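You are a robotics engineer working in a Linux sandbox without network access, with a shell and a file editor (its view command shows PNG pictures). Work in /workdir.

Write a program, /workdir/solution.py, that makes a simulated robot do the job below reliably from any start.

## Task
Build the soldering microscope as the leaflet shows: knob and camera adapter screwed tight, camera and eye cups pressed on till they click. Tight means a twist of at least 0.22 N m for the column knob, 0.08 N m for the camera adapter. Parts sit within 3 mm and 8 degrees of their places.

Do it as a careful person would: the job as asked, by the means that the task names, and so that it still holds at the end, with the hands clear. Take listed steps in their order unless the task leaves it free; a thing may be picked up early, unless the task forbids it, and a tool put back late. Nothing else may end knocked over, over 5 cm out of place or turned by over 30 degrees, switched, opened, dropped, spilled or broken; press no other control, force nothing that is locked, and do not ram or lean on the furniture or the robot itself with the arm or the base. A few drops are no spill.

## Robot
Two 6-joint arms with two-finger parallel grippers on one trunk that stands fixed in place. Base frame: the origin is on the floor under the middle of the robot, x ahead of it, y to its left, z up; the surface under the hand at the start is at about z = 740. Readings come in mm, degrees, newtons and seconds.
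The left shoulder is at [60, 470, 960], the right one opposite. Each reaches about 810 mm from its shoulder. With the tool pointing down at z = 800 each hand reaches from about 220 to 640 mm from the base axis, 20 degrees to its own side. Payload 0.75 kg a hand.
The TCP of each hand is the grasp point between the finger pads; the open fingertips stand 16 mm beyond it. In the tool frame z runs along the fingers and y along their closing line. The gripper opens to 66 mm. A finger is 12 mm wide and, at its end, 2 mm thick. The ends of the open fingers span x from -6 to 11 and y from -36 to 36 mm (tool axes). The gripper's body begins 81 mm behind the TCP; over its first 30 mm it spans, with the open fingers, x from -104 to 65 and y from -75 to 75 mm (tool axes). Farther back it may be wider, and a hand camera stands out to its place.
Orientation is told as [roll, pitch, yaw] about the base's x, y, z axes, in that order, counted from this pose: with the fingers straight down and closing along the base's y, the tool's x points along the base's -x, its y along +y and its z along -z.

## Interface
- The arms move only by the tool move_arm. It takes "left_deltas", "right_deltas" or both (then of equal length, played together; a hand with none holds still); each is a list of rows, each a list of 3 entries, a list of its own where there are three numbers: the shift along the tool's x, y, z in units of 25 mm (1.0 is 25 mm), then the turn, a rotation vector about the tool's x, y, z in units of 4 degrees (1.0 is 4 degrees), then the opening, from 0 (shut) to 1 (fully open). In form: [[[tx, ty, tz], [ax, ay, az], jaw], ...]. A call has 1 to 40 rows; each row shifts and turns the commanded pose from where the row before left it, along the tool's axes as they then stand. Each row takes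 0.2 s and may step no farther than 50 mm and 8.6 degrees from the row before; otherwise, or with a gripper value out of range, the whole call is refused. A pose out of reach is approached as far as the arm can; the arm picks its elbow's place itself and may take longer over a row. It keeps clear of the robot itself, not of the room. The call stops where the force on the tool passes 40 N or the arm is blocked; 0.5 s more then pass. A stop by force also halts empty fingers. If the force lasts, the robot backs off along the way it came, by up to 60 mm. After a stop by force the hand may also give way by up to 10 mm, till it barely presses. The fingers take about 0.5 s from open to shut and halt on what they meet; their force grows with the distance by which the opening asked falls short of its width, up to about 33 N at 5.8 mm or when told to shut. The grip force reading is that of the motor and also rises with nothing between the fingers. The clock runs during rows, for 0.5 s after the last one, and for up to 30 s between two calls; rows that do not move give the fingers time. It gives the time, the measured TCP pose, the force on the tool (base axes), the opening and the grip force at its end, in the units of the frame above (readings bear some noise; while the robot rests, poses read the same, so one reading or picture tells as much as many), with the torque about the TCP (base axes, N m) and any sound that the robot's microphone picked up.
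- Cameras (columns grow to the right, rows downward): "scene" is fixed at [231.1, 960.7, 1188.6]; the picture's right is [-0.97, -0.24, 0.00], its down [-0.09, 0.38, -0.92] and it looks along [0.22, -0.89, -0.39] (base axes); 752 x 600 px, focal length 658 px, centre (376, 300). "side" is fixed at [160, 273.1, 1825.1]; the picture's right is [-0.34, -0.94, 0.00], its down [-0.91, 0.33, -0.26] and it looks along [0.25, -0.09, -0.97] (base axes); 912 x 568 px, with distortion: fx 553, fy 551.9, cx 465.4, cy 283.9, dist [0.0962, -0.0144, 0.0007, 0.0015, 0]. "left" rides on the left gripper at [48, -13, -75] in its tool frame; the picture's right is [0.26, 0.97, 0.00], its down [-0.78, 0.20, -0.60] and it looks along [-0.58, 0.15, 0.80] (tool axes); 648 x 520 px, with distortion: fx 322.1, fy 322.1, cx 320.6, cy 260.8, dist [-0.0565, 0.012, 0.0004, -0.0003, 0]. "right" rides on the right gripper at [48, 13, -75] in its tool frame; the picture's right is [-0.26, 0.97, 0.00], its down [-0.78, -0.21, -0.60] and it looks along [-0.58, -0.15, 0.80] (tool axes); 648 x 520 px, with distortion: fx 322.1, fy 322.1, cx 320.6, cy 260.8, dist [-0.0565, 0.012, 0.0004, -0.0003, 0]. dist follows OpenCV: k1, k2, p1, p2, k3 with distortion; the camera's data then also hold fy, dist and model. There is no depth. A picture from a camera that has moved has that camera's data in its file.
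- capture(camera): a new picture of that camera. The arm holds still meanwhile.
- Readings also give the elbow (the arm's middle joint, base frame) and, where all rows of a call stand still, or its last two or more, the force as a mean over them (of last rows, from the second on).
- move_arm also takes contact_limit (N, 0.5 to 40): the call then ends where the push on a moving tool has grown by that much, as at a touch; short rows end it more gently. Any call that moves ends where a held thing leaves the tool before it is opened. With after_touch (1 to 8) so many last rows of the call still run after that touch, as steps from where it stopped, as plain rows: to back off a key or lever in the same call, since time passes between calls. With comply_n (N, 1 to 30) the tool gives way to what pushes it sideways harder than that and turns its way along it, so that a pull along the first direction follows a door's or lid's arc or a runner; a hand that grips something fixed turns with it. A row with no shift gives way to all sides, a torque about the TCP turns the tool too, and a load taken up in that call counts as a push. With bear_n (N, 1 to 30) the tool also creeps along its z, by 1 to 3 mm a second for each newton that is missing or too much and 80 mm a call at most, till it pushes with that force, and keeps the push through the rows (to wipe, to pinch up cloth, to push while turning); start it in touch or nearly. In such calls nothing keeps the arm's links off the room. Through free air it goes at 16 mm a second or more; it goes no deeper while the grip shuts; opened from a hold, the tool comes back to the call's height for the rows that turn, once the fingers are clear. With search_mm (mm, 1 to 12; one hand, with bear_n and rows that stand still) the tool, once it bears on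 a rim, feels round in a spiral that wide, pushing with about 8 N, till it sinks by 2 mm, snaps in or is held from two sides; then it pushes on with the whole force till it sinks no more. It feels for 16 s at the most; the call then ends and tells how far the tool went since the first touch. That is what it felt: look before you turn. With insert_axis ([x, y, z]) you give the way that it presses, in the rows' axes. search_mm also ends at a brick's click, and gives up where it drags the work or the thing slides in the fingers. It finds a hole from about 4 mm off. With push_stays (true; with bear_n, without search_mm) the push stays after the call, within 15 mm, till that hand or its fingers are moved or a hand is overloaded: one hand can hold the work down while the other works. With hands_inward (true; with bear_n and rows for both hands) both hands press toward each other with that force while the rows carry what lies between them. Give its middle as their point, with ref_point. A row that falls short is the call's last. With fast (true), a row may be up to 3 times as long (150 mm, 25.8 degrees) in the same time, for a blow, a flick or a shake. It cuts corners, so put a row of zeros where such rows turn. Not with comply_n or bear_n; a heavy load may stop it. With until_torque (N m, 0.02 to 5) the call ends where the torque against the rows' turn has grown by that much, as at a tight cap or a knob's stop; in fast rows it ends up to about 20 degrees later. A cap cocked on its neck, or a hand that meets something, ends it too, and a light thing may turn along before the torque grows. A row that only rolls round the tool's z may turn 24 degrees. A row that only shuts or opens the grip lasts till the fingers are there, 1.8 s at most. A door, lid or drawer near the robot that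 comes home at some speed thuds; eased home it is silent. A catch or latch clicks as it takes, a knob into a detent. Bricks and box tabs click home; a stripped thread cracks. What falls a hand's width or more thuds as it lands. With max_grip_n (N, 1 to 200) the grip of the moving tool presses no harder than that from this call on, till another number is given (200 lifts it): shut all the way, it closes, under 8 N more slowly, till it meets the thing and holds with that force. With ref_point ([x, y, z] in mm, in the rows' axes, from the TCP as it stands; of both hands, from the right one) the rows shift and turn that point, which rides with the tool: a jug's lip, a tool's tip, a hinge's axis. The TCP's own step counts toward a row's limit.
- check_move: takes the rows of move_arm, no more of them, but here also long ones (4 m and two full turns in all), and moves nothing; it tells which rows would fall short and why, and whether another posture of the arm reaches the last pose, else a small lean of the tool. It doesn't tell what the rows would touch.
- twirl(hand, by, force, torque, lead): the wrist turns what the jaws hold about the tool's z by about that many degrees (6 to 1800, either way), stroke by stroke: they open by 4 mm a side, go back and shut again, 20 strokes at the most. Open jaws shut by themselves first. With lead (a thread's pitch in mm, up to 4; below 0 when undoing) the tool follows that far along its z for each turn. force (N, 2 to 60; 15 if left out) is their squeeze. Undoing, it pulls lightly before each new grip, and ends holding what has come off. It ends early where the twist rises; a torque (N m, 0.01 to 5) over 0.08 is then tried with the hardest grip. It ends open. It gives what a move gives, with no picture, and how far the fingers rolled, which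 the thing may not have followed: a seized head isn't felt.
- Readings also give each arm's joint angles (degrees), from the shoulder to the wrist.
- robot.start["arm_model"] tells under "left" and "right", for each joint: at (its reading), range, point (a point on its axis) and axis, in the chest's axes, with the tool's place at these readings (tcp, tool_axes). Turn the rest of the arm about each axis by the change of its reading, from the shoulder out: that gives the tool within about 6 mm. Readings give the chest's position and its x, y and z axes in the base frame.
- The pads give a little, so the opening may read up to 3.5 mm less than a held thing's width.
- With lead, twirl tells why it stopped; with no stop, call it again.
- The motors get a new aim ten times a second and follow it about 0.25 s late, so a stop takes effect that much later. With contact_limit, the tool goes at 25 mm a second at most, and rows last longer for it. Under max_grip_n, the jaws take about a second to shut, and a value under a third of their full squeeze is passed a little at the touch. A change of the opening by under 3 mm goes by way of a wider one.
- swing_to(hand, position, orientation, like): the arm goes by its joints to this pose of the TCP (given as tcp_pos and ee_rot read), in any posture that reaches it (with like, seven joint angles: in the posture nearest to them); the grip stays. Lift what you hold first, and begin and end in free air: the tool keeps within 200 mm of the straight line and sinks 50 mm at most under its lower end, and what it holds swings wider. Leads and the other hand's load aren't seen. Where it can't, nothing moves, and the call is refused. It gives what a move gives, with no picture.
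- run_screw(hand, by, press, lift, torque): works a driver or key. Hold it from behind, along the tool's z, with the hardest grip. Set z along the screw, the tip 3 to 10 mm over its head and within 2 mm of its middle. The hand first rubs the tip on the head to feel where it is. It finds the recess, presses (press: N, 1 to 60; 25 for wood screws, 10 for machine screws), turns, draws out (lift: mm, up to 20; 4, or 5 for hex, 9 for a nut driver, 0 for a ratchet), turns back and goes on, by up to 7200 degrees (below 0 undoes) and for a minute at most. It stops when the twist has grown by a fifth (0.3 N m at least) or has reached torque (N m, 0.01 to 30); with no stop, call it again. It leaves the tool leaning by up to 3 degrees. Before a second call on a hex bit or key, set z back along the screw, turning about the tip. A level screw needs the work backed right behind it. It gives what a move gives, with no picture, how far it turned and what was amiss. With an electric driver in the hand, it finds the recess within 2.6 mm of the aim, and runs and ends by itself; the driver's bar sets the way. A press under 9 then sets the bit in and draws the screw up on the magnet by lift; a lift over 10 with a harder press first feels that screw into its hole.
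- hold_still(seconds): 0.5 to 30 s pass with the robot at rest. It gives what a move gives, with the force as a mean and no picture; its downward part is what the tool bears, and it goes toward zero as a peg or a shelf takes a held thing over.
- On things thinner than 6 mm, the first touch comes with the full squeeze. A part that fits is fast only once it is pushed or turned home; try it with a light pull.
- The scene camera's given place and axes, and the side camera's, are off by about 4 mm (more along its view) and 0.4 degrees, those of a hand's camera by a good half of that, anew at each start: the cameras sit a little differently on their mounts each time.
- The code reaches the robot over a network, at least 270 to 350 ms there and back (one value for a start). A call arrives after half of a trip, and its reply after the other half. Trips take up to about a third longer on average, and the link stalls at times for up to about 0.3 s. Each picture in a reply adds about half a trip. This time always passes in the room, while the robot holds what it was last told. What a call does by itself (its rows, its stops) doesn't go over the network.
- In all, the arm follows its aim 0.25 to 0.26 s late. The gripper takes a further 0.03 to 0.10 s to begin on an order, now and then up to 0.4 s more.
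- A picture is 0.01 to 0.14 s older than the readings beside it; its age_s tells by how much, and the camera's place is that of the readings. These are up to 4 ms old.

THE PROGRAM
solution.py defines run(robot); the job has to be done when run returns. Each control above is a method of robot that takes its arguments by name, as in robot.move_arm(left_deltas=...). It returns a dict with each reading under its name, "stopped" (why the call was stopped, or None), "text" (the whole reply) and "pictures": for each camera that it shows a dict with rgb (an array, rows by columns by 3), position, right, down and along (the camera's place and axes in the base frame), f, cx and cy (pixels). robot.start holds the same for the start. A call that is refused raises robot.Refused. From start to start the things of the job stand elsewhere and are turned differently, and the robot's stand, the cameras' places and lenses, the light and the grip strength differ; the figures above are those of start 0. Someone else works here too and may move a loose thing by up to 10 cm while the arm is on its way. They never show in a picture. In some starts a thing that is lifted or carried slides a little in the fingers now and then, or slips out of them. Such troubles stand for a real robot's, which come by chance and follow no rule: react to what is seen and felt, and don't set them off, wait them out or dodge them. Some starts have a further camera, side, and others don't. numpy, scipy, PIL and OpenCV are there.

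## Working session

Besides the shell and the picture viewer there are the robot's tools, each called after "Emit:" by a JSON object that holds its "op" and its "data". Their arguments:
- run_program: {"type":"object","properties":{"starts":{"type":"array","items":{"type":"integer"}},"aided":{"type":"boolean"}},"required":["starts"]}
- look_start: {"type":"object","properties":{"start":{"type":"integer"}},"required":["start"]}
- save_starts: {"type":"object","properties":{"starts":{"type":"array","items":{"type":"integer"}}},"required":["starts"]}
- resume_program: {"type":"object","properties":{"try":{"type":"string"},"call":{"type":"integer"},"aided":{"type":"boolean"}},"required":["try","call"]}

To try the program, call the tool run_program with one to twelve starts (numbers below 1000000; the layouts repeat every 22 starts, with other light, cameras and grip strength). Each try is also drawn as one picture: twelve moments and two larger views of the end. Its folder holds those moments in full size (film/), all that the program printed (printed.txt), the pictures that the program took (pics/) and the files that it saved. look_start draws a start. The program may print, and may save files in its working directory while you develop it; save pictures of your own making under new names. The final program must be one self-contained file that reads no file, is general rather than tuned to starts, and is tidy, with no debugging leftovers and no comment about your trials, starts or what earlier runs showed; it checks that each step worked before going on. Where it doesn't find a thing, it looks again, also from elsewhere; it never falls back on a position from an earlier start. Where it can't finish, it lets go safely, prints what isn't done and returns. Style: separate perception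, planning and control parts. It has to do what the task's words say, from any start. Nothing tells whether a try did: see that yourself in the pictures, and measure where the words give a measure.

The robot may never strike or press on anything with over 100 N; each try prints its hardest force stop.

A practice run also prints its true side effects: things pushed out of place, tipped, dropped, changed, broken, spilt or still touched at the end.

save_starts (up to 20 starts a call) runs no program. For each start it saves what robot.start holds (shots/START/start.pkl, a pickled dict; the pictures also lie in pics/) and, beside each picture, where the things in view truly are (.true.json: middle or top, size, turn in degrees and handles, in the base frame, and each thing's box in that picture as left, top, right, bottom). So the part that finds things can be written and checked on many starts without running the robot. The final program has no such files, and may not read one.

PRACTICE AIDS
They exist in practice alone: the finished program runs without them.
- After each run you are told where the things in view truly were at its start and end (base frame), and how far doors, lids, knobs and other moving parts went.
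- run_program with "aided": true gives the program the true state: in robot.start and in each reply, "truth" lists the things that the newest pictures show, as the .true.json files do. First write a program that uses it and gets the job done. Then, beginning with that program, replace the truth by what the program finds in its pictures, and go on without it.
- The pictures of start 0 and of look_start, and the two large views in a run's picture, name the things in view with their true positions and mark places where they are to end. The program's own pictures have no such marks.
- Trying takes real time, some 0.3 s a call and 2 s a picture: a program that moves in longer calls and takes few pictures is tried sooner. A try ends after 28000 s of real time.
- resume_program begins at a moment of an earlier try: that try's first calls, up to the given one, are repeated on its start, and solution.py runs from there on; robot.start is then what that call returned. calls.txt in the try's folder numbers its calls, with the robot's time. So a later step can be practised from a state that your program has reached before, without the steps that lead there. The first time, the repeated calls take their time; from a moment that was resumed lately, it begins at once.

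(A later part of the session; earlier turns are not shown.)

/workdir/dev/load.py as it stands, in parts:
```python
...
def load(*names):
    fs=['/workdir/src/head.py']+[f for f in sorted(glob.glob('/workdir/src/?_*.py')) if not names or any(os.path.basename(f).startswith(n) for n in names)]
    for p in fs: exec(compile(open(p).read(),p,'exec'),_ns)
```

```bash
cd /workdir && cat > dev/yw.py <<'E'
import sys,glob,pickle,re,numpy as np
# yw.py RUN: true yaws of stand / ring light / focus arm / head at the end of each step
for d in sorted(glob.glob(f'/workdir/runs/{sys.argv[1]}_start*'),key=lambda d:int(d.split('start')[1])):
    L=pickle.load(open(d+'/lite.pk','rb')); st=dict(l.split() for l in open(d+'/states.txt'))
    def at(n,name,z=850):
        for i in range(n,max(n-40,0),-1):
            if L[i][0]=='capture':
                r=[t for t in L[i][2].get('truth') or [] if name in t['name'] and t['centre'][2]>z]
                if r: return r
    out=d[-7:]
    for k,n in st.items():
        if k not in sys.argv[2:]: continue
        n=int(n); p,r,f,h=(at(n,*a) for a in(('plate',763),('ring light',),('focus arm',),('prism',)))
        out+=f" | {k[:-4]}: "+' '.join(f"{(t[0]['yaw']+90+45)%90-45:3.0f}" if t else '  -' for t in(p,r,f))
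        out+=(f" ({p[0]['centre'][0]:.0f},{p[0]['centre'][1]:.0f})" if p else '')
    print(out)
E
python dev/yw.py 030 4done 8done 9done 10done 12done 13done 18done; sed -n '/DONE 9/,/DONE 10/p' runs/030_start1/notes.txt | cut -c1-200
```

```text
_start0 | 4:   0   -   - (504,39) | 8:   0  -3   0 (504,39) | 9:   0  -3   0 (504,39) | 10:   0  -4  -2 (504,40) | 12:   0  -4  -1 (504,39) | 13:   0  -4   0 (504,38) | 18:   0  -4   0 (504,38)
_start1 | 4:   0   -   - (503,40) | 8:   0   1   0 (504,40) | 9:   0   1   0 (504,40) | 10:   0  -1  -2 (504,40) | 12:   0  -1  -2 (504,40) | 13:   0  -1  -3 (505,41) | 18:   0  -1  -3 (505,41)
_start2 | 4:   0   -   - (503,-59) | 8:   0   4   0 (503,-59) | 9:   0   3  -1 (503,-59) | 10:   0   2  -2 (504,-59) | 12:   0   2  -2 (504,-59) | 13:   0   2  -1 (504,-60) | 18:   0   2  -1 (504,-60)
_start3 | 4:   0   -   - (553,-110) | 8:   0   2  -1 (553,-110) | 9:   0   1  -1 (554,-110) | 10:   0  -1  -3 (554,-110) | 12:   0  -1  -4 (554,-110) | 13:   0   0  -3 (555,-111) | 18:   0   0  -3 (555,-111)
_start8 | 4:   0   -   - (454,-210) | 8:   0   0   1 (454,-210) | 9:   0   0   2 (454,-210) | 10:   0  -1   1 (454,-210) | 12:   0  -1   0 (454,-210) | 13:   0   0   1 (454,-210) | 18:   0   0   1 (454,-210)
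_start9 | 4:   0   -   - (453,-10) | 8:   0  -3   0 (453,-10) | 9:   0  -4  -1 (453,-10) | 10:   0  -4  -2 (454,-9) | 12:   0  -4  -2 (454,-9) | 18:   0  -4   0 (454,-10)
start11 | 8:   0   1  -1 (453,-110) | 9:   0   1  -1 (453,-110) | 10:   0   0  -2 (453,-110) | 12:   0   0  -2 (453,-110) | 13:   0   0   0 (453,-111) | 18:   0   0   0 (453,-111)
start12 | 4:   0   -   - (403,-10) | 8:   0  -1   0 (403,-10) | 9:   0  -1   0 (403,-10) | 10:   0  -2  -1 (403,-10) | 12:   0  -2  -1 (403,-10) | 13:   0  -2  -1 (403,-10) | 18:   0  -2  -1 (403,-10)
start13 | 4:   0   -   - (453,-109) | 8:   0   0   0 (453,-109) | 9:   0   1   1 (453,-109) | 10:   0  -1  -1 (453,-109) | 12:   0  -1   0 (453,-109) | 13:   0   0   0 (453,-110) | 18:   0   0   0 (453,-110)
start16 | 4:   0   -   - (553,41) | 8:   0  -2   6 (553,41) | 9:   0  -2  13 (553,41) | 10:   0  -3  12 (553,41) | 12:   0  -3  12 (553,41) | 13:   0  -2  12 (555,41)
start20 | 4:   0   -   - (503,40) | 8:   0  -1  -1 (503,40) | 9:   0  -1  -1 (504,40) | 10:   0  -3  -3 (503,39) | 12:   0  -3  -3 (503,39) | 13:   0  -2  -2 (504,38) | 18:   0  -2  -2 (504,38)
start21 | 4:   0   -   - (553,-110) | 8:   0  -2   0 (553,-110) | 9:   0  -2  -1 (553,-110) | 10:   0  -4  -4 (552,-110) | 12:   0  -4  -4 (552,-110)
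432 DONE 9 column washer
432 == column knob right False 39.6 40.0
435 inspect T(  1 -0  0)[113/123 bg 295/342] eye cup [ 97 104] camera [116 146] eyepiece [42 49]
438 inspect T(  1 -0 -0)[83/100 bg 19/19 | 109/122 bg 41/44]
439 in (-0.0 -0.1 0.3) 
440 shut 39.6 38.4
442 held T( -0 -1 -1)[66/73 bg 27/27] (0.2 0.1 -0.0 0.0 0.7 0.0)
445 down (-0.5 -0.2 0.5 0.1 0.2 -0.2) (-4.4 -4.2 4.2)
449 inspect T( -0 -1  0)[97/105 bg 203/211] eye cup [60 68] eyepiece [0 0] zoom body [0 0]
449 == column knob left True 39.6 50.0
452 inspect T( -1 -1  0)[111/125 bg 594/642] eye cup [142 148] eyepiece [0 0] zoom body [74 87]
455 inspect T( -1 -1  0)[152/162 bg 452/545 | 112/124 bg 443/476]
456 in (-0.2 -0.7 0.2) 
457 shut 39.6 38.1
459 held T( -1 -1  1)[138/155 bg 405/454] (-0.1 -0.2 0.1 0.2 -0.3 -0.2)
461 above T( -1  0  1)[143/156 bg 167/205] (0.8 0.9 36.0) h 41.3 (-0.1 -0.1 0.4) F (7.9 -8.1 1.8) 
465 hover T( -1 -0  1)[135/153 bg 300/343 | 50/55 bg 500/653] (-0.6 1.8 8.4) h 13.7 (0.3 0.1 -0.1) F (-3.3 3.2 0.5) 
468 hover T( -1 -0  1)[138/155 bg 290/339 | 51/56 bg 468/615] (0.0 -0.3 2.2) h 7.5 (0.1 0.1 -0.0) F (-0.1 1.5 1.4) 
469 hop (0.4 -0.7 6.1) h 11.4 (-0.2 -0.1 0.1) F (-0.9 0.9 2.5) 
470 hop (0.4 -1.2 5.9) h 11.2 (-0.1 -0.1 -0.1) F (1.7 -0.7 2.3) 
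471 hop (0.6 0.4 4.6) h 9.9 (0.1 0.1 0.1) F (1.8 -1.4 2.7) 
472 hop (-0.5 -0.9 4.4) h 9.7 (-0.1 0.2 -0.0) F (0.7 -0.5 1.6) 
474 look T( -1  0  1)[137/152 bg 300/341 | 53/59 bg 466/620] (-0.5 -1.1 4.4) h 9.7 (-0.1 0.3 -0.0) F (0.7 -0.5 1.6) 
475 touch (0.6 0.1 0.0) h 5.3 (-0.1 -0.4 -0.0) F (-0.6 -1.7 8.1) 
477 look T( -0  0  1)[130/148 bg 292/326 | 51/60 bg 478/609] ring:1/1 focu:-1/1 knob:-64/0z970 (-0.0 -0.0 0.1) h 5.4 (0.1 0.2 0.2) F (-0.6 -1.7 8.1) 
478 range 10 -65 0.0
479 turn (0.2 -0.6 0.2) h 5.5 (-0.2 -0.2 -65.3) F (-11.1 3.8 -0.2) 
481 turn 140.0 74.7 38.3 (-9.0 -14.0 16.0)  (-0.2 -0.7 -0.8) h 4.5 (0.1 -0.3 -64.9) F (-10.8 4.6 -1.8) 
483 turn 215.2 75.2 38.4 (-6.0 -14.0 5.0)  (-0.2 -0.1 -0.9) h 4.4 (-0.1 -0.1 -65.0) F (-11.2 3.6 -2.4) 
485 turn 290.8 75.6 38.3 (22.0 -2.0 9.0)  (-0.1 0.9 -0.7) h 4.6 (0.1 0.0 -65.5) F (-5.4 3.8 1.7) 
488 turn 366.2 75.4 38.1 (11.0 -7.0 15.0) ring:1/1 focu:-1/1 knob:-72/0z969 (-0.2 -1.1 -0.8) h 4.5 (-0.1 -0.4 -65.2) F (-10.2 4.4 -1.7) 
490 turn 440.9 74.7 38.2 (-3.0 -14.0 10.0)  (0.1 -0.4 -1.9) h 3.4 (0.0 -0.2 -65.0) F (-11.9 3.8 -0.8) 
492 turn 515.5 74.6 38.2 (-1.0 -16.0 7.0)  (0.1 0.1 -1.9) h 3.4 (0.1 0.1 -64.8) F (-13.1 7.0 -0.7) 
494 turn 590.7 75.2 38.2 (23.0 -14.0 6.0)  (0.1 0.1 -2.5) h 2.8 (0.0 -0.1 -65.0) F (-10.5 2.7 -0.4) 
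497 turn 665.7 75.0 38.4 (11.0 -5.0 19.0) ring:1/1 focu:-1/1 knob:-13/0z968 (0.2 -1.2 -1.9) h 3.4 (-0.1 -0.3 -64.9) F (-11.0 3.5 -2.1) 
499 turn 740.7 75.0 38.0 (-15.0 -39.0 8.0)  (0.1 0.1 -2.7) h 2.6 (0.1 -0.1 -65.4) F (-14.0 6.2 -1.3) 
501 turn 816.5 75.7 38.5 (-11.0 -4.0 -10.0)  (-0.1 -0.2 -2.8) h 2.5 (0.1 0.1 -65.5) F (-12.4 5.2 -0.3) 
503 turn 891.8 75.4 38.1 (14.0 -18.0 8.0)  (0.1 -0.4 -3.5) h 1.8 (0.2 0.1 -65.3) F (-12.6 6.2 -0.3) 
506 turn 966.8 75.0 38.1 (1.0 -12.0 11.0) ring:0/1 focu:-1/1 knob:44/0z967 (-0.1 -0.6 -2.6) h 2.7 (0.1 -0.3 -65.1) F (-11.1 4.7 -1.1) 
508 turn 1041.1 74.3 38.4 (23.0 -12.0 7.0)  (0.0 -0.0 -3.5) h 1.8 (-0.1 -0.4 -64.8) F (-9.2 3.0 -1.6) 
510 turn 1116.2 75.1 38.0 (-2.0 6.0 14.0)  (0.2 -1.2 -4.4) h 0.9 (-0.0 -0.1 -64.7) F (-9.5 5.3 0.2) 
511   back (-1.8 0.4 -3.2) 
513 turn 1191.5 75.3 38.2 (6.0 -33.0 13.0)  (0.3 -2.1 -6.9) h -1.6 (0.5 0.1 -65.7) F (-11.6 4.4 -1.6) 
516 turn 1266.5 75.0 38.3 (5.0 -7.0 12.0) ring:0/1 focu:-1/1 knob:103/0z966 (0.0 -1.3 -2.8) h 2.5 (-0.3 -0.3 -65.1) F (-10.6 3.8 -0.1) 
518 turn 1341.5 74.9 38.2 (17.0 -26.0 13.0)  (-0.1 -0.0 -4.9) h 0.4 (0.2 -0.1 -65.0) F (-11.0 4.6 -0.2) 
520 turn 1417.0 75.6 38.3 (12.0 -30.0 1.0)  (0.1 -0.3 -3.3) h 2.0 (-0.1 -0.4 -65.4) F (-11.7 4.6 -0.5) 
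522 turn 1491.6 74.6 38.2 (3.0 -16.0 35.0)  (-0.1 -0.5 -6.4) h -1.1 (0.2 -0.1 -64.8) F (-9.8 1.8 -2.3) 
525 turn 1493.3 1.7 38.3 (-26.0 15.0 -37.0) ring:-1/0 focu:-2/0 knob:235/0z965 (-0.4 0.0 -5.1) h 0.2 (-0.1 0.0 8.5) F (-4.3 7.2 -2.4) stopped in row 4 (left hand): the torque grew by the amount 
526   back (0.9 -0.2 -3.7) 
529 turn 1498.3 5.0 38.2 (-28.0 -6.0 -41.0) ring:-1/0 focu:-2/0 knob:230/0z965 (-0.8 0.0 -4.0) h 1.3 (-0.3 -0.1 4.5) F (-5.5 7.3 -3.2) stopped in row 4 (left hand): the torque grew by the amount 
532 turn 1500.7 2.4 38.3 (-35.0 -17.0 -45.0) ring:-1/0 focu:-2/0 knob:228/0z965 (-0.3 0.0 -8.4) h -3.1 (0.2 0.3 7.9) F (-5.8 8.7 -1.3) stopped in row 4 (left hand): the torque grew by the amount 
535 left T( -1  0  1)[139/147 bg 258/310] ring:-1/0 focu:-2/0 knob:228/0z965 (-1.4 -0.1 -5.0) h 0.3 (-0.1 0.8 0.1) F (7.5 -7.6 -0.8) 
535 DONE 10 column knob
```

```bash
cd /workdir && cat dev/v.py; sed -n '/DONE 1 /,/GAVE UP/p' runs/030_start13/notes.txt | cut -c1-190 | head -70
```

```text
from c import *
# v.py run call call ... : montage of the pictures taken at these calls (overlay if there is one)
d='/workdir/runs/'+sys.argv[1]; Lg=None; ims=[]; opts=[a for a in sys.argv[2:] if a[0]=='-']
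for a in [a for a in sys.argv[2:] if a[0]!='-']:
    f=f'{d}/ov/{a}.jpg'
    if os.path.exists(f) and '-r' not in opts: im=cv2.imread(f)
    else:
        if Lg is None: Lg=readlog(d); base=int(open(d+'/base.txt').read().split()[0]) if os.path.exists(d+'/base.txt') else 0
        im=list(unpack(Lg[int(a)-base][2])['pictures'].values())[0]['rgb'][...,::-1].copy()
    if '-z' in opts: im=cv2.resize(im[90:400,130:510],None,fx=1.7,fy=1.7,interpolation=cv2.INTER_CUBIC)
    if '-g' in opts: im=(255*(im/255.)**.6).astype(np.uint8)
    cv2.putText(im,a,(8,28),0,.9,(0,0,255),2); ims.append(im)
n=len(ims); cols=1 if n==1 else 2 if n in(2,4) else 3 if n<10 else 4
mont(ims,'/workdir/view/a.png',cols,1 if n<5 else .7 if n<10 else .55)
136 DONE 1 stage clip
136 == stage clip right True 15.8 50.0
139 inspect T(  0  0  1)[96/112 bg 581/646] spot lamp [188 208] ring light [220 249] focus arm [152 168]
142 inspect T( -0  0  1)[155/171 bg 24/24 | 96/111 bg 21/21]
143 in (0.1 0.2 0.7) 
144 shut 15.8 14.7
146 held T(  1  0  1)[176/207 bg 21/22] (0.1 0.2 -0.2 -0.4 0.4 -0.2)
147 SETBACK the stage clip slipped from the fingers
157 searched []
157 == ring light left False 27.4 40.0
160 inspect T(  0  1 -0)[231/260 bg 476/564] stage clip [ 8 65] spot lamp [52 67] focus arm [0 0]
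160 SETBACK the stage clip is not where it was
168 searched []
168 == stage clip left True 15.8 50.0
170 inspect T(-204334-19)[36/111 bg 89/105] focus arm [38 38] spot lamp [0 0] ring light [38 40]
170 SETBACK the stage clip is not where it was
178 searched []
178 == stage clip left False 15.8 10.0
180 inspect T(-34388-23)[9/9 bg 292/331] focus arm [224 260] ring light [24 25] spot lamp [0 0]
183 inspect T(-34389-23)[14/31 bg 23/28 | 10/10 bg 43/46]
184 in (-0.9 0.2 -1.2) 
185 shut 15.8 11.8
187 held T(-37389 22)[14/65 bg 62/68] (0.0 0.0 0.0 0.0 0.0 0.0)
191 down (-1.4 -2.2 0.8 -0.4 -0.4 -0.5) (-4.0 2.9 9.4)
195 inspect T(-184118-17)[20/87 bg 199/329] spot lamp [ 31 122] eye cup [0 0] ring light [149 186]
195 SETBACK the stage clip is not where it was
195 GAVE UP the stage clip could not be fitted
```

```bash
cd /workdir && cat src/e_paths.py; sed -n '/^class Thing/,$p' src/b_models.py
```

```text
# ======================================================================================
# Planning: reach, clearance, routes and places to look from
# ======================================================================================

SAFE_LOW = np.array([-170.0, -60.0, 32.0, -165.0, 12.0, -165.0])
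SAFE_HIGH = np.array([170.0, 69.2, 150.0, 165.0, 120.0, 165.0])
PARKED = np.array([-22.0, -8.0, 84.0, 0.0, 92.0, 0.0])
TRAVEL_GAP = 24.0
JOINT_REACH = np.array([9.0, 9.0, 7.0, 2.5, 3.5, 2.0])


class Setback(Exception):
    """A step went wrong in a way that another attempt may mend."""


class Slip(Setback):
    """A part has left the fingers."""


def aimed(hand, point, lean, swing_=0.0, roll=0.0):
    """Tool axes that lean away from the shoulder by `lean`, swung about the vertical and rolled."""
    away = point - shoulder(hand)
    return rot_z(math.degrees(math.atan2(away[1], away[0])) + swing_) @ rot_y(-lean) @ TOOL_DOWN @ rot_z(roll)


def awkwardness(q):
    """Cost of postures near the arm's limits or near a stretched elbow or wrist; infinite beyond them."""
    room = np.minimum(q - SAFE_LOW, SAFE_HIGH - q)
    cost = (np.maximum(1 - room / [20, 7, 25, 70, 22, 60], 0) ** 2) @ [1, 2, 2, 1, 2, 1]
    return np.where((room > 0).all(-1), cost, np.inf)


def least(measure, poses, points, margins=1.0):
    """For each pose, the least distance that `measure` gives for some points carried by it, in shares of margins."""
    count = max(1, 30000 // len(points))
    return np.concatenate([np.zeros(0)] + [(measure(carried(poses[first:first + count], points)) / margins).min(1)
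                                           for first in range(0, len(poses), count)])


def between(start, end):
    """Postures some millimetres apart on the joints' straight way, both ends included."""
    return np.linspace(start, end, 3 + int(norm((end - start) * JOINT_REACH) / 7))


class Space:
    """The room as one arm meets it, with its fingers at some opening and perhaps a load (points, tool frame)."""

    MARKS = np.array([(0, 0, 16.0), (0, 75, -100), (0, -75, -100), (-100, 0, -110)])

    def __init__(self, calibration, field, opening=FULL_OPENING, load=None):
        self.calibration, self.hand, self.field = calibration, calibration.hand, field
        self.skin = np.concatenate([both_fingers(FINGER_SKIN[::2], opening), BODY_SKIN, WRIST_SKIN] + ([] if load is None else [load]))

    def reach(self, T):
        """Joint readings for a tool pose, or None where the arm cannot take it with room to spare."""
        q = self.calibration.joints(T)
        return q if q is not None and (q > SAFE_LOW).all() and (q < SAFE_HIGH).all() else None

    def gaps(self, postures):
        """Least distance of the arm, the hand and its load from the obstacles in each posture, and where the hand is."""
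        tools, links = self.calibration.bodies(np.asarray(postures))
        gaps = np.minimum(least(self.field.coarse, tools, self.skin), self.field.coarse(links).min(1))
        return gaps, carried(tools, self.MARKS)

    def gap(self, q):
        return self.gaps([q])[0][0]

    def exits(self, q):
        """Postures that withdraw the hand from where it is, without turning it."""
        T = self.calibration.tool(q)
        inward = unit((shoulder(self.hand) - T[:3, 3]) * [1, 1, 0])
        ways = [UP, -T[:3, 2], UP - T[:3, 2]] + [rot_z(turn) @ inward + rise * UP for turn in (0, 80, -80) for rise in (0.15, 1)]
        postures = self.calibration.rough_joints(np.array([T] + [shifted(T, far * unit(way)) for way in ways for far in (35, 80, 150, 250)]))
        return q + (postures[1:] - postures[0])[np.abs(postures[1:] - postures[0]).max(1) < 75]

    def route(self, start, goal):
        """Close postures from start to goal that keep the best clearance to be had, and their gaps; None if there are none."""
        ends = np.array([start, goal])
        raised = [(a[0], lift, bend, *b[3:]) for a, b, lift, bend in itertools.product(ends, ends, (-15, 8, 28), (65, 95))]
        vias = np.concatenate([self.exits(start), self.exits(goal), raised])
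        nodes = np.r_[ends, vias[(vias > JOINT_LOW + 2).all(1) & (vias < JOINT_HIGH - 2).all(1) & (vias[:, 4] > 8) & (vias[:, 2] > 25)]]
        own, marks = self.gaps(ends)

        @functools.cache
        def along(a, b):
            gaps, places = self.gaps(between(nodes[a], nodes[b]))
            return gaps, np.linalg.norm(places[:, None] - marks, axis=-1).mean(-1)

        for wanted, slope in ((TRAVEL_GAP, 0.16), (15.0, 0.06), (9.0, 0.0)):
            def is_free(a, b):
                gaps, away = along(min(a, b), max(a, b))
                return (gaps >= np.minimum((own - 3 + slope * away).min(1), wanted)).all()

            lengths = np.linalg.norm((nodes[:, None] - nodes) * JOINT_REACH, axis=-1) + 60
            for _ in range(250):
                before, path = dijkstra(lengths, indices=0, return_predecessors=True)[1], [1]
                while path[0] > 0:
                    path.insert(0, before[path[0]])
                if path[0] < 0:
                    break
                legs = list(zip(path, path[1:]))
                blocked = [leg for leg in legs if not is_free(*leg)]
                if not blocked:
                    postures = np.concatenate([between(nodes[a], nodes[b]) for a, b in legs])
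                    return postures, self.gaps(postures)[0]
                lengths[tuple(np.transpose(blocked))] = 0
                lengths[:, [node for node in path[1:-1] if not is_free(node, node)]] = 0
        return None

    def lookouts(self, point, distances, direction, near, obstacles=None):
        """Free postures, not far from `near`, whose camera sees a point clear of the fingers along some direction.

        If obstacles are given, none of them may hide the point but from close to it.
        """
        mount = self.calibration.mount
        sight = mount[:3, :3] @ unit([0, -0.36, 1])
        axes = np.array([aimed(self.hand, point, *angles)
                         for angles in itertools.product(range(-10, 101, 10), (-60, -40, -20, 0, 20, 40, 60), range(-180, 180, 30))])
        tools = np.tile(np.eye(4), (len(distances), len(axes), 1, 1))
        tools[..., :3, :3], tools[..., :3, 3] = axes, [point - axes @ (sight * distance + mount[:3, 3]) for distance in distances]
        postures = self.calibration.rough_joints(tools)
        askew = np.degrees(np.arccos(np.clip(axes @ sight @ unit(direction), -1, 1)))
        costs = askew / 12 + np.nan_to_num(np.abs(postures - near).sum(-1)) / 130 + awkwardness(postures)
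        costs += np.subtract(distances, distances[0])[:, None] / 50
        best = np.argsort(costs, axis=None)[:min(600, np.isfinite(costs).sum())]
        for T in tools.reshape(-1, 4, 4)[best[self.gaps(postures.reshape(-1, 6)[best])[0] > TRAVEL_GAP]] if len(best) else ():
            eye = apply(T, mount[:3, 3])
            sights = unit(point + corners((-8, 8), (-8, 8), (0, 12)) - eye)
            if obstacles is None or (obstacles.cast(eye, sights)[0] > norm(point - eye) - 45).mean() > 0.7:
                yield self.reach(T)
class Thing:
    """A thing in the room; cov is that of a twist about its middle, None if its pose is certain."""

    def __init__(self, kind, where=None, cov=None):
        self.kind, self.pose, self.cov = kind, where, cov
        self.bearer, self.seat, self.riders = None, None, []
        self.shunned, self.is_caught = [], False

    @property
    def seated(self):
        return self.bearer is not None

    @property
    def stack(self):
        """The thing and all that bears it."""
        return [self] + (self.bearer.stack if self.seated else [])

    @property
    def solid(self):
        return self.kind.solid.placed(self.pose)

    @property
    def middle(self):
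        return apply(self.pose, self.kind.middle)

    def move_to(self, where):
        for rider in self.riders:
            rider.move_to(where @ inverse(self.pose) @ rider.pose)
        self.pose = where

    def nudge(self, twist):
        self.move_to(shifted(turned_about(self.pose, self.middle, rot_vec(twist[3:])), twist[:3]))

    def allow(self, cov):
        """Lets the pose be fitted, with the covariance of a twist about the mouth."""
        self.cov = moved_cov(cov, self.pose @ pose(self.kind.mouth), self.middle)

    def swung(self, turn):
        """The thing's pose after a turn about its mouth."""
        return self.pose @ turned_about(pose(), self.kind.mouth, rot_z(turn))

    def seat_on(self, bearer, goal):
        self.bearer, self.seat = bearer, inverse(bearer.pose) @ goal @ pose(self.kind.mouth)
        bearer.riders.append(self)

    def settle(self):
        """Brings a seated thing's pose back within the play of its seat, on which it is free to turn."""
        seat = self.bearer.pose @ self.seat
        state = inverse(seat) @ self.pose @ pose(self.kind.mouth)
        tilt = swing(UP, state[:3, 2])
        shift = np.r_[limited(state[:2, 3], 0.9), limited(state[2:3, 3], 1.2)]
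        self.pose = seat @ pose(shift, rot_vec(limited(vec_of(tilt), 2.5)) @ tilt.T @ state[:3, :3]) @ pose(-self.kind.mouth)


def is_level(thing, mat):
    """Whether a thing stands upright or upside down, all of it on one level."""
    x, y, _ = apply(inverse(mat) @ thing.pose, thing.kind.skin).T
    return abs(thing.pose[2, 2]) > 0.999 and np.ptp(ground_height(x, y)) == 0


class World:
    """What is known about the table and the things on it."""

    def __init__(self):
        self.mat, self.stand, self.leaflet = Thing(MAT), Thing(STAND), Thing(LEAFLET)
        self.parts = [Thing(kind) for kind in KIT]
        self.clutter, self.fixtures = [], None

    def things(self):
        return [t for t in [self.mat, self.stand, self.leaflet] + self.parts if t.pose is not None]

    def seated(self):
        return [t for t in self.parts if t.seated]

    def loose(self):
        return [t for t in self.parts if t.pose is not None and not t.seated and not t.is_caught]

    def solids(self, without=()):
        return [TABLE, TRUNK] + [t.solid for t in self.things() if t not in without]

    def obstacles(self, without=()):
        return Solid.union(self.solids(without) + self.clutter)

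    def loosen(self, thing, shift=2.0):
        """Lets a loose thing's pose be fitted anew, as far as what it rests on allows."""
        level = is_level(thing, self.mat.pose)
        thing.cov = spread((shift, shift, 0.3), (0.3, 0.3, 1.5 * shift)) if level else spread((shift, shift, 0.7 * shift), 1.5 * shift)

    def steady(self, shaken):
        """Lets the stand and the seated parts be fitted anew; after a touch they may have slid or turned."""
        self.stand.cov = spread((1, 1, 0), (0, 0, 0.5)) if shaken else None
        for thing in self.seated():
            thing.allow(spread(0.3, (0.2, 0.2, 2.0 if shaken else 0.4)))

    def map_fixtures(self):
        fixtures = self.obstacles([self.stand, *self.parts])
        self.fixtures = Field((130, -860, TABLE_Z - 8), (850, 760, TABLE_Z + 540), 4.0).plus(fixtures)

    def field(self, without=(), further=()):
        solids = [t.solid for t in [self.stand, *self.parts] if t.pose is not None and t not in without]
        return self.fixtures.plus(Solid.union(solids + list(further)))
```

```bash
cd /workdir && cat > dev/tr.py <<'E'
import sys,pickle
# tr.py RUN name a b: truth of a kind at captures between calls a and b, when it changes
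L=pickle.load(open(f'/workdir/runs/{sys.argv[1]}/lite.pk','rb')); last=None
for i in range(int(sys.argv[3]),min(int(sys.argv[4])+1,len(L))):
    if L[i][0]=='capture':
        r=[(t['centre'],t['yaw'],t['tilt']) for t in L[i][2].get('truth') or [] if sys.argv[2] in t['name']]
        if r!=last: print(i,L[i][1]['camera'][0],r)
        last=r
E
python dev/tr.py 030_start13 clip 136 200; sed -n 146,150p runs/030_start13/calls.txt; python dev/v.py 030_start13 146 150 152 154 156 160 170 180 195
```

```text
136 l [([386.0, 118.0, 757.0], -75.0, 0), ([476.0, -143.0, 775.0], -93.0, 0)]
146 r [([386.0, 117.0, 805.0], -75.0, 0), ([476.0, -143.0, 775.0], -93.0, 0)]
151 r [([505.0, -86.0, 774.0], 79.0, 90), ([476.0, -143.0, 775.0], -93.0, 0)]
146 376.7 s capture
147 381.1 s move_arm
148 383.2 s move_arm
149 385.8 s move_arm
150 390.5 s move_armTraceback (most recent call last):
  File "/workdir/dev/v.py", line 9, in <module>
    im=list(unpack(Lg[int(a)-base][2])['pictures'].values())[0]['rgb'][...,::-1].copy()
       ~~~~~~~~~~~~~~~~~~~~~~~~~~~~~~~~~~~~~~~~~~~~~~~~~~~~~^^^
IndexError: list index out of range
```

```bash
cd /workdir && sed -n '/^class Guess/,$p' src/d_detect.py
```

```text
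class Guess:
    """A kind in one of its rests at a place on the bench; a state is x, y, yaw and the tilt off the mat's edge."""

    def __init__(self, looks, state, score=0.0, lift=0.0):
        self.looks, self.kind, self.state, self.score, self.lift = looks, looks.kind, np.array(state, float), score, lift
        self.refined, self.age, self.share = False, -1, 0.0
        self.fitted, self.support, self.is_rivalled = None, 1.0, False

    @property
    def worth(self):
        return self.score * min(max(self.support - 0.3, 0.0) / 0.6, 1.0) * (1.0 if self.looks.is_upright else 0.9)

    def rivals(self):
        """Guesses that the same thing lies at the same place in another rest."""
        rivals = [Guess(looks, self.state + (0, 0, turn, 0), self.score, self.lift) for looks in looks_of(self.kind)
                  if looks is not self.looks for turn in range(0, 180 if looks.turns_matter else 1, 30)]
        for guess in (self, *rivals):
            guess.is_rivalled = True
        return rivals

    def placements(self, states):
        """Middles and axes, in the mat's frame, of the thing set down in some states."""
        x, y = self.state[:2]
        beyond = (MAT_X[0] - x, x - MAT_X[1], -MAT_Y - y, y - MAT_Y)
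        edge = ((0, -1, 0), (0, 1, 0), (1, 0, 0), (-1, 0, 0))[int(np.argmax(beyond))]
        upright = turns_about(UP, states[:, 2])
        feet = self.looks.feet @ upright.transpose(0, 2, 1)
        astride = np.ptp(ground_height(feet[..., 0] * 1.1 + states[:, :1], feet[..., 1] * 1.1 + states[:, 1:2]), axis=1) > 0
        axes = turns_about(edge, np.clip(states[:, 3], 0, 32) * astride * (max(beyond) > -0.4 * self.kind.radius)) @ upright
        feet = self.looks.feet @ axes.transpose(0, 2, 1)
        floor = ground_height(feet[..., 0] * 0.97 + states[:, :1], feet[..., 1] * 0.97 + states[:, 1:2])
        return np.c_[states[:, :2], (floor - feet[..., 2]).max(1) + self.lift], axes

    def pose_in(self, mat):
        middles, axes = self.placements(self.state[None])
        return mat @ pose(middles[0], axes[0] @ self.looks.rest) @ pose(-self.kind.middle)

    def rate(self, states, evidence, mat):
        """The area that the thing explains in each state, summed over the views, and the most that it could."""
        looks, (middles, axes) = self.looks, self.placements(states)
        middles, axes = apply(mat, middles), mat[:3, :3] @ axes
        total, most = np.zeros(len(states)), np.zeros(len(states))
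        for sight in evidence:
            T, facing = inverse(sight.view.pose), looks.facing(np.einsum("ni,nij->nj", sight.view.eye - middles, axes))
            points = (T[:3, :3] @ axes).astype(np.float32) @ looks.points[facing] + apply(T, middles)[..., None].astype(np.float32)
            cells = sight.cells(*points.transpose(1, 0, 2))
            weight = looks.areas[facing] * sight.weight(middles.mean(0))
            total += weight * sight.votes.take(cells + looks.paints[facing] * sight.votes[0].size).sum(1) / cells.shape[1] / 100
            most += weight * (cells >= 0).mean(1)
        return total, most

    def refine(self, evidence, mat, wander, first, rounds=7):
        """Searches round the state, at first among `first` states spread by `wander`."""
        random = np.random.default_rng(1)
        wander = np.array(wander, float) * [1, 1, self.looks.turns_matter, 1]
        states = np.r_[self.state[None], self.state + random.uniform(-1, 1, (first, 4)) * wander]
        states[1::3, 2] += 180 * (wander[2] > 0 and self.kind is not LEAFLET)
        steps = np.minimum(wander * 0.6, [25, 25, 12, 7])
        for round_ in range(rounds):
            scores, most = self.rate(states, evidence, mat)
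            order = np.argsort(-scores)
            best = states[order[:max(2, 10 - 2 * round_)]]
            states = np.r_[best, best[np.arange(48) % len(best)] + random.normal(size=(48, 4)) * steps * 0.72 ** round_]
        self.state, self.score, self.share, self.refined = best[0], scores[order[0]], scores[order[0]] / (most[order[0]] + 1), True


class Finder:
    """Finds things on the bench in a set of views: the guess that explains most is taken first."""

    CELL, LEVELS, LEAST_SHARE, LEAST_SUPPORT = 5.0, 17, 0.15, 0.5

    def __init__(self, views, world, without=()):
        self.world, self.mat = world, world.mat.pose
        self.evidence = [Evidence(view, world, without) for view in views]
        self.xs, self.ys = np.arange(BENCH_X[0] - 70, 420, self.CELL), np.arange(-BENCH_Y - 70, BENCH_Y + 70, self.CELL)

    def near(self, place, radius):
        """The views that show something round a place of the bench from close enough."""
        ring = apply(self.mat, np.array([(*place, ground_height(*place) + 15)]) + radius * corners((-1, 0, 1), (-1, 0, 1), (0,)))
        shown = [(sight.weight(ring[4]), sight) for sight in self.evidence if (sight.cells_at(ring) >= 0).any()]
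        shown.sort(key=lambda entry: -entry[0])
        return [sight for weight, sight in shown[:12] if weight > 0.15 * shown[0][0]]

    def best_views(self, thing, count):
        points = apply(thing.pose, thing.kind.skin[::7])
        sights = sorted(self.evidence, key=lambda sight: -(sight.cells_at(points) >= 0).mean() ** 2 * sight.weight(thing.middle))
        return [sight.view for sight in sights[:count]]

    def volume(self, levels, columns=None):
        """Summed votes, in tenths, for each paint in the cells over the bench: (x, y, level, paint)."""
        x, y = np.meshgrid(self.xs, self.ys, indexing="ij")
        columns = np.ones(x.shape, bool) if columns is None else columns
        floor = np.stack([x, y, ground_height(x, y)], -1)[columns]
        points = apply(self.mat, floor[:, None] + np.outer(np.arange(levels) + 0.5, UP * self.CELL)).astype(np.float32)
        summed = np.zeros(points.shape[:2] + (len(PAINTS),), np.float32)
        for sight in self.evidence:
            weight = sight.weight(points[:, 0]).astype(np.float32) / 100
            shown = np.nonzero((sight.cells_at(points[:, [0, -1]]) >= 0).any(1) & (weight > 0.002))[0]
            votes = sight.votes.reshape(len(PAINTS), -1).T.copy()
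            summed[shown] += votes.take(sight.cells_at(points[shown]), 0) * weight[shown, None, None]
        votes = np.full(x.shape + summed.shape[1:], -15, np.int8)
        votes[columns] = np.clip(summed * 10, -15, 127)
        return votes

    def accept(self, solid, patterned=False):
        for sight in self.evidence:
            sight.explain(solid, patterned)

    def find_leaflet(self):
        guess, fits = Guess(Looks(LEAFLET, np.eye(3), 300), (380, 0, 0, 0)), []
        for wander in ((130, 420, 45, 0), (40, 40, 30, 0)):
            guess.refine(self.evidence, self.mat, wander, 120, 5)
        if guess.share > self.LEAST_SHARE:
            for change in ((0, 0, 0, 0), (-15, 0, 8, 0), (-15, 0, -8, 0)):
                leaflet = Thing(LEAFLET, Guess(guess.looks, guess.state + change).pose_in(self.mat), spread((12, 12, 0), (0, 0, 4)))
                fit = Fit(self.best_views(leaflet, 8), [leaflet], self.world).run(rough=False)
                fits.append((fit.support(leaflet), len(fits), leaflet.pose))
            self.world.leaflet.pose = max(fits)[2]
            self.accept(self.world.leaflet.solid, True)

    def find_cloths(self):
        """Wide yellow or purple patches become clutter."""
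        votes = self.volume(3)[:, :, 2]
        for paint in (YELLOWISH, PURPLISH):
            patches = cv2.morphologyEx((votes[..., paint] > 0).astype(np.uint8), cv2.MORPH_CLOSE, np.ones((3, 3)))
            count, labels, stats, _ = cv2.connectedComponentsWithStats(cv2.morphologyEx(patches, cv2.MORPH_OPEN, np.ones((3, 3))))
            for label in range(1, count):
                if stats[label, cv2.CC_STAT_AREA] * self.CELL ** 2 > 5000:
                    rows, columns = np.nonzero(labels == label)
                    strips = [(self.xs[rows[rows // 3 == k]], self.ys[columns[rows // 3 == k]]) for k in np.unique(rows // 3)]
                    boxes = [box((x.min() - 3, x.max() + 3), (y.min() - 3, y.max() + 3), (0, 20), YELLOW) for x, y in strips]
                    self.world.clutter.append(Solid.of(sum(boxes, [])).placed(self.mat))
                    self.accept(self.world.clutter[-1])

    def first_guesses(self, kinds):
        """Places where each kind, in each of its rests, roughly agrees with the votes over the bench."""
        x, y = np.meshgrid(self.xs, self.ys, indexing="ij")
        filled = (self.volume(3)[..., DARK:PURPLISH].max((2, 3)) > 0).astype(np.uint8)
        votes = self.volume(self.LEVELS, cv2.dilate(filled, np.ones((7, 7))) > 0)
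        seeds = (cv2.dilate(filled, np.ones((7, 7))) > 0) & (x > BENCH_X[0]) & (x < 350) & (np.abs(y) < BENCH_Y)
        strides = np.array(votes.strides) // votes.itemsize
        origins, guesses = np.argwhere(seeds) @ strides[:2], []
        for looks in itertools.chain(*map(looks_of, kinds)):
            facing = looks.facing(np.array([(0, 0, 1), (0.6, 0, 0.8), (-0.3, 0.52, 0.8), (-0.3, -0.52, 0.8)]))
            points, paints = np.hstack(looks.points[facing, :, ::6]).T, looks.paints[facing, ::6].ravel()
            for lift in (0.0, WASHER_PROPS)[:1 + (looks.kind is WASHER)]:
                scores, yaws, by_yaw = np.full(x.shape, -1e9, np.float32), np.zeros(x.shape), []
                for yaw in range(0, 360 if looks.turns_matter else 1, 15):
                    cells = np.rint((points @ rot_z(yaw).T + (lift - looks.feet[0, 2]) * UP) / self.CELL - UP / 2).astype(int)
                    cells[:, 2] = np.clip(cells[:, 2], 0, self.LEVELS - 1)
                    found = votes.take((cells @ strides[:3] + paints)[:, None] + origins, mode="clip")
                    by_yaw.append(found.sum(0, dtype=np.int16) / (10 * len(found)))
                scores[seeds], yaws[seeds] = np.max(by_yaw, 0), 15 * np.argmax(by_yaw, 0)
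                peaks = (scores > 0.0) & (scores >= cv2.dilate(scores, np.ones((7, 7))))
                guesses += [Guess(looks, (x[i, j], y[i, j], yaws[i, j], 0), (1.5 * scores[i, j] + 0.5) * looks.areas[facing].mean(), lift)
                            for i, j in np.argwhere(peaks)]
        return guesses

    def rate(self, guess, age):
        sights, guess.age = self.near(guess.state[:2], 0.6 * guess.kind.radius), age
        if guess.refined:
            guess.refine(sights, self.mat, (0, 0, 0, 0), 0, 1)
        else:
            guess.refine(sights, self.mat, (7, 7, 15, 25), 70)

    def fit(self, guess):
        """Fits a guess to the edges in the views that show it best."""
        thing = Thing(guess.kind, guess.pose_in(self.mat), spread((2, 2, 0.7), (3, 3, 5)))
        if is_level(thing, self.mat):
            thing.cov = spread((2, 2, 0.4), (0.5, 0.5, 5))
        guess.support = Fit(self.best_views(thing, 4), [thing], self.world).run(rough=False).support(thing)
        guess.fitted = thing.pose

    def find(self, things):
        """Gives a pose to as many of the things as can be found; returns for each of those its guess."""
        missing, found = list(things), {}
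        guesses = self.first_guesses(dict.fromkeys(thing.kind for thing in things))
        while guesses and missing:
            best = max(guesses, key=lambda guess: guess.worth)
            if best.age < len(found):
                self.rate(best, len(found))
            elif best.fitted is None:
                self.fit(best)
            elif not best.is_rivalled and (best.support < 0.8 or not best.looks.is_upright):
                guesses += best.rivals()
            else:
                thing = next(thing for thing in missing if thing.kind is best.kind)
                thing.pose, found[thing] = best.fitted, best
                missing.remove(thing)
                self.accept(thing.solid)
                kinds, covered = {thing.kind for thing in missing}, apply(inverse(self.mat) @ thing.pose, thing.kind.skin)
                guesses = [g for g in guesses if g.kind in kinds and norm(g.state[:2] - best.state[:2]) > 12
                           and np.abs(covered[:, :2] - g.state[:2]).sum(1).min() > 7]
            if best in guesses and (best.share < self.LEAST_SHARE or best.support < self.LEAST_SUPPORT):
                guesses.remove(best)
        return found
```

```bash
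cd /workdir && python dev/v.py 030_start13 151 153 155 157 160 195 -g && python - <<'E'
import pickle
L=pickle.load(open('/workdir/runs/030_start13/lite.pk','rb'))
print(L[147][2]['text'][:600])
E
```

```text
t: 381.1
left_tcp_pos: [384.6, 602.7, 1143.5]
left_ee_rot: [0.2, -11.5, 22.1]
left_wrist_force: [0.3, 0.1, 1.1]
left_mean force: [1.59, 0.71, 0.28]
left_wrist_torque: [-0.04, 0.01, -0.05]
left_opening: 66.1
left_gripper_force: 0.1
left_joint angles: [-22.1, -7.4, 0.0, 83.2, -0.2, 92.8, -0.1]
left_elbow: [78.9, 477.7, 1264.8]
right_tcp_pos: [487.2, -75.1, 831.5]
right_ee_rot: [4.6, -50.1, 10.6]
right_wrist_force: [-0.1, 0.4, 0.6]
right_mean force: [3.87, 5.36, -3.52]
right_wrist_torque: [0.0, 0.04, 0.05]
right_opening: 0.0
right_gripper_force: 25.7
right_joint angles: [51.4, 37.2, 0.0, 95.5, -8
```

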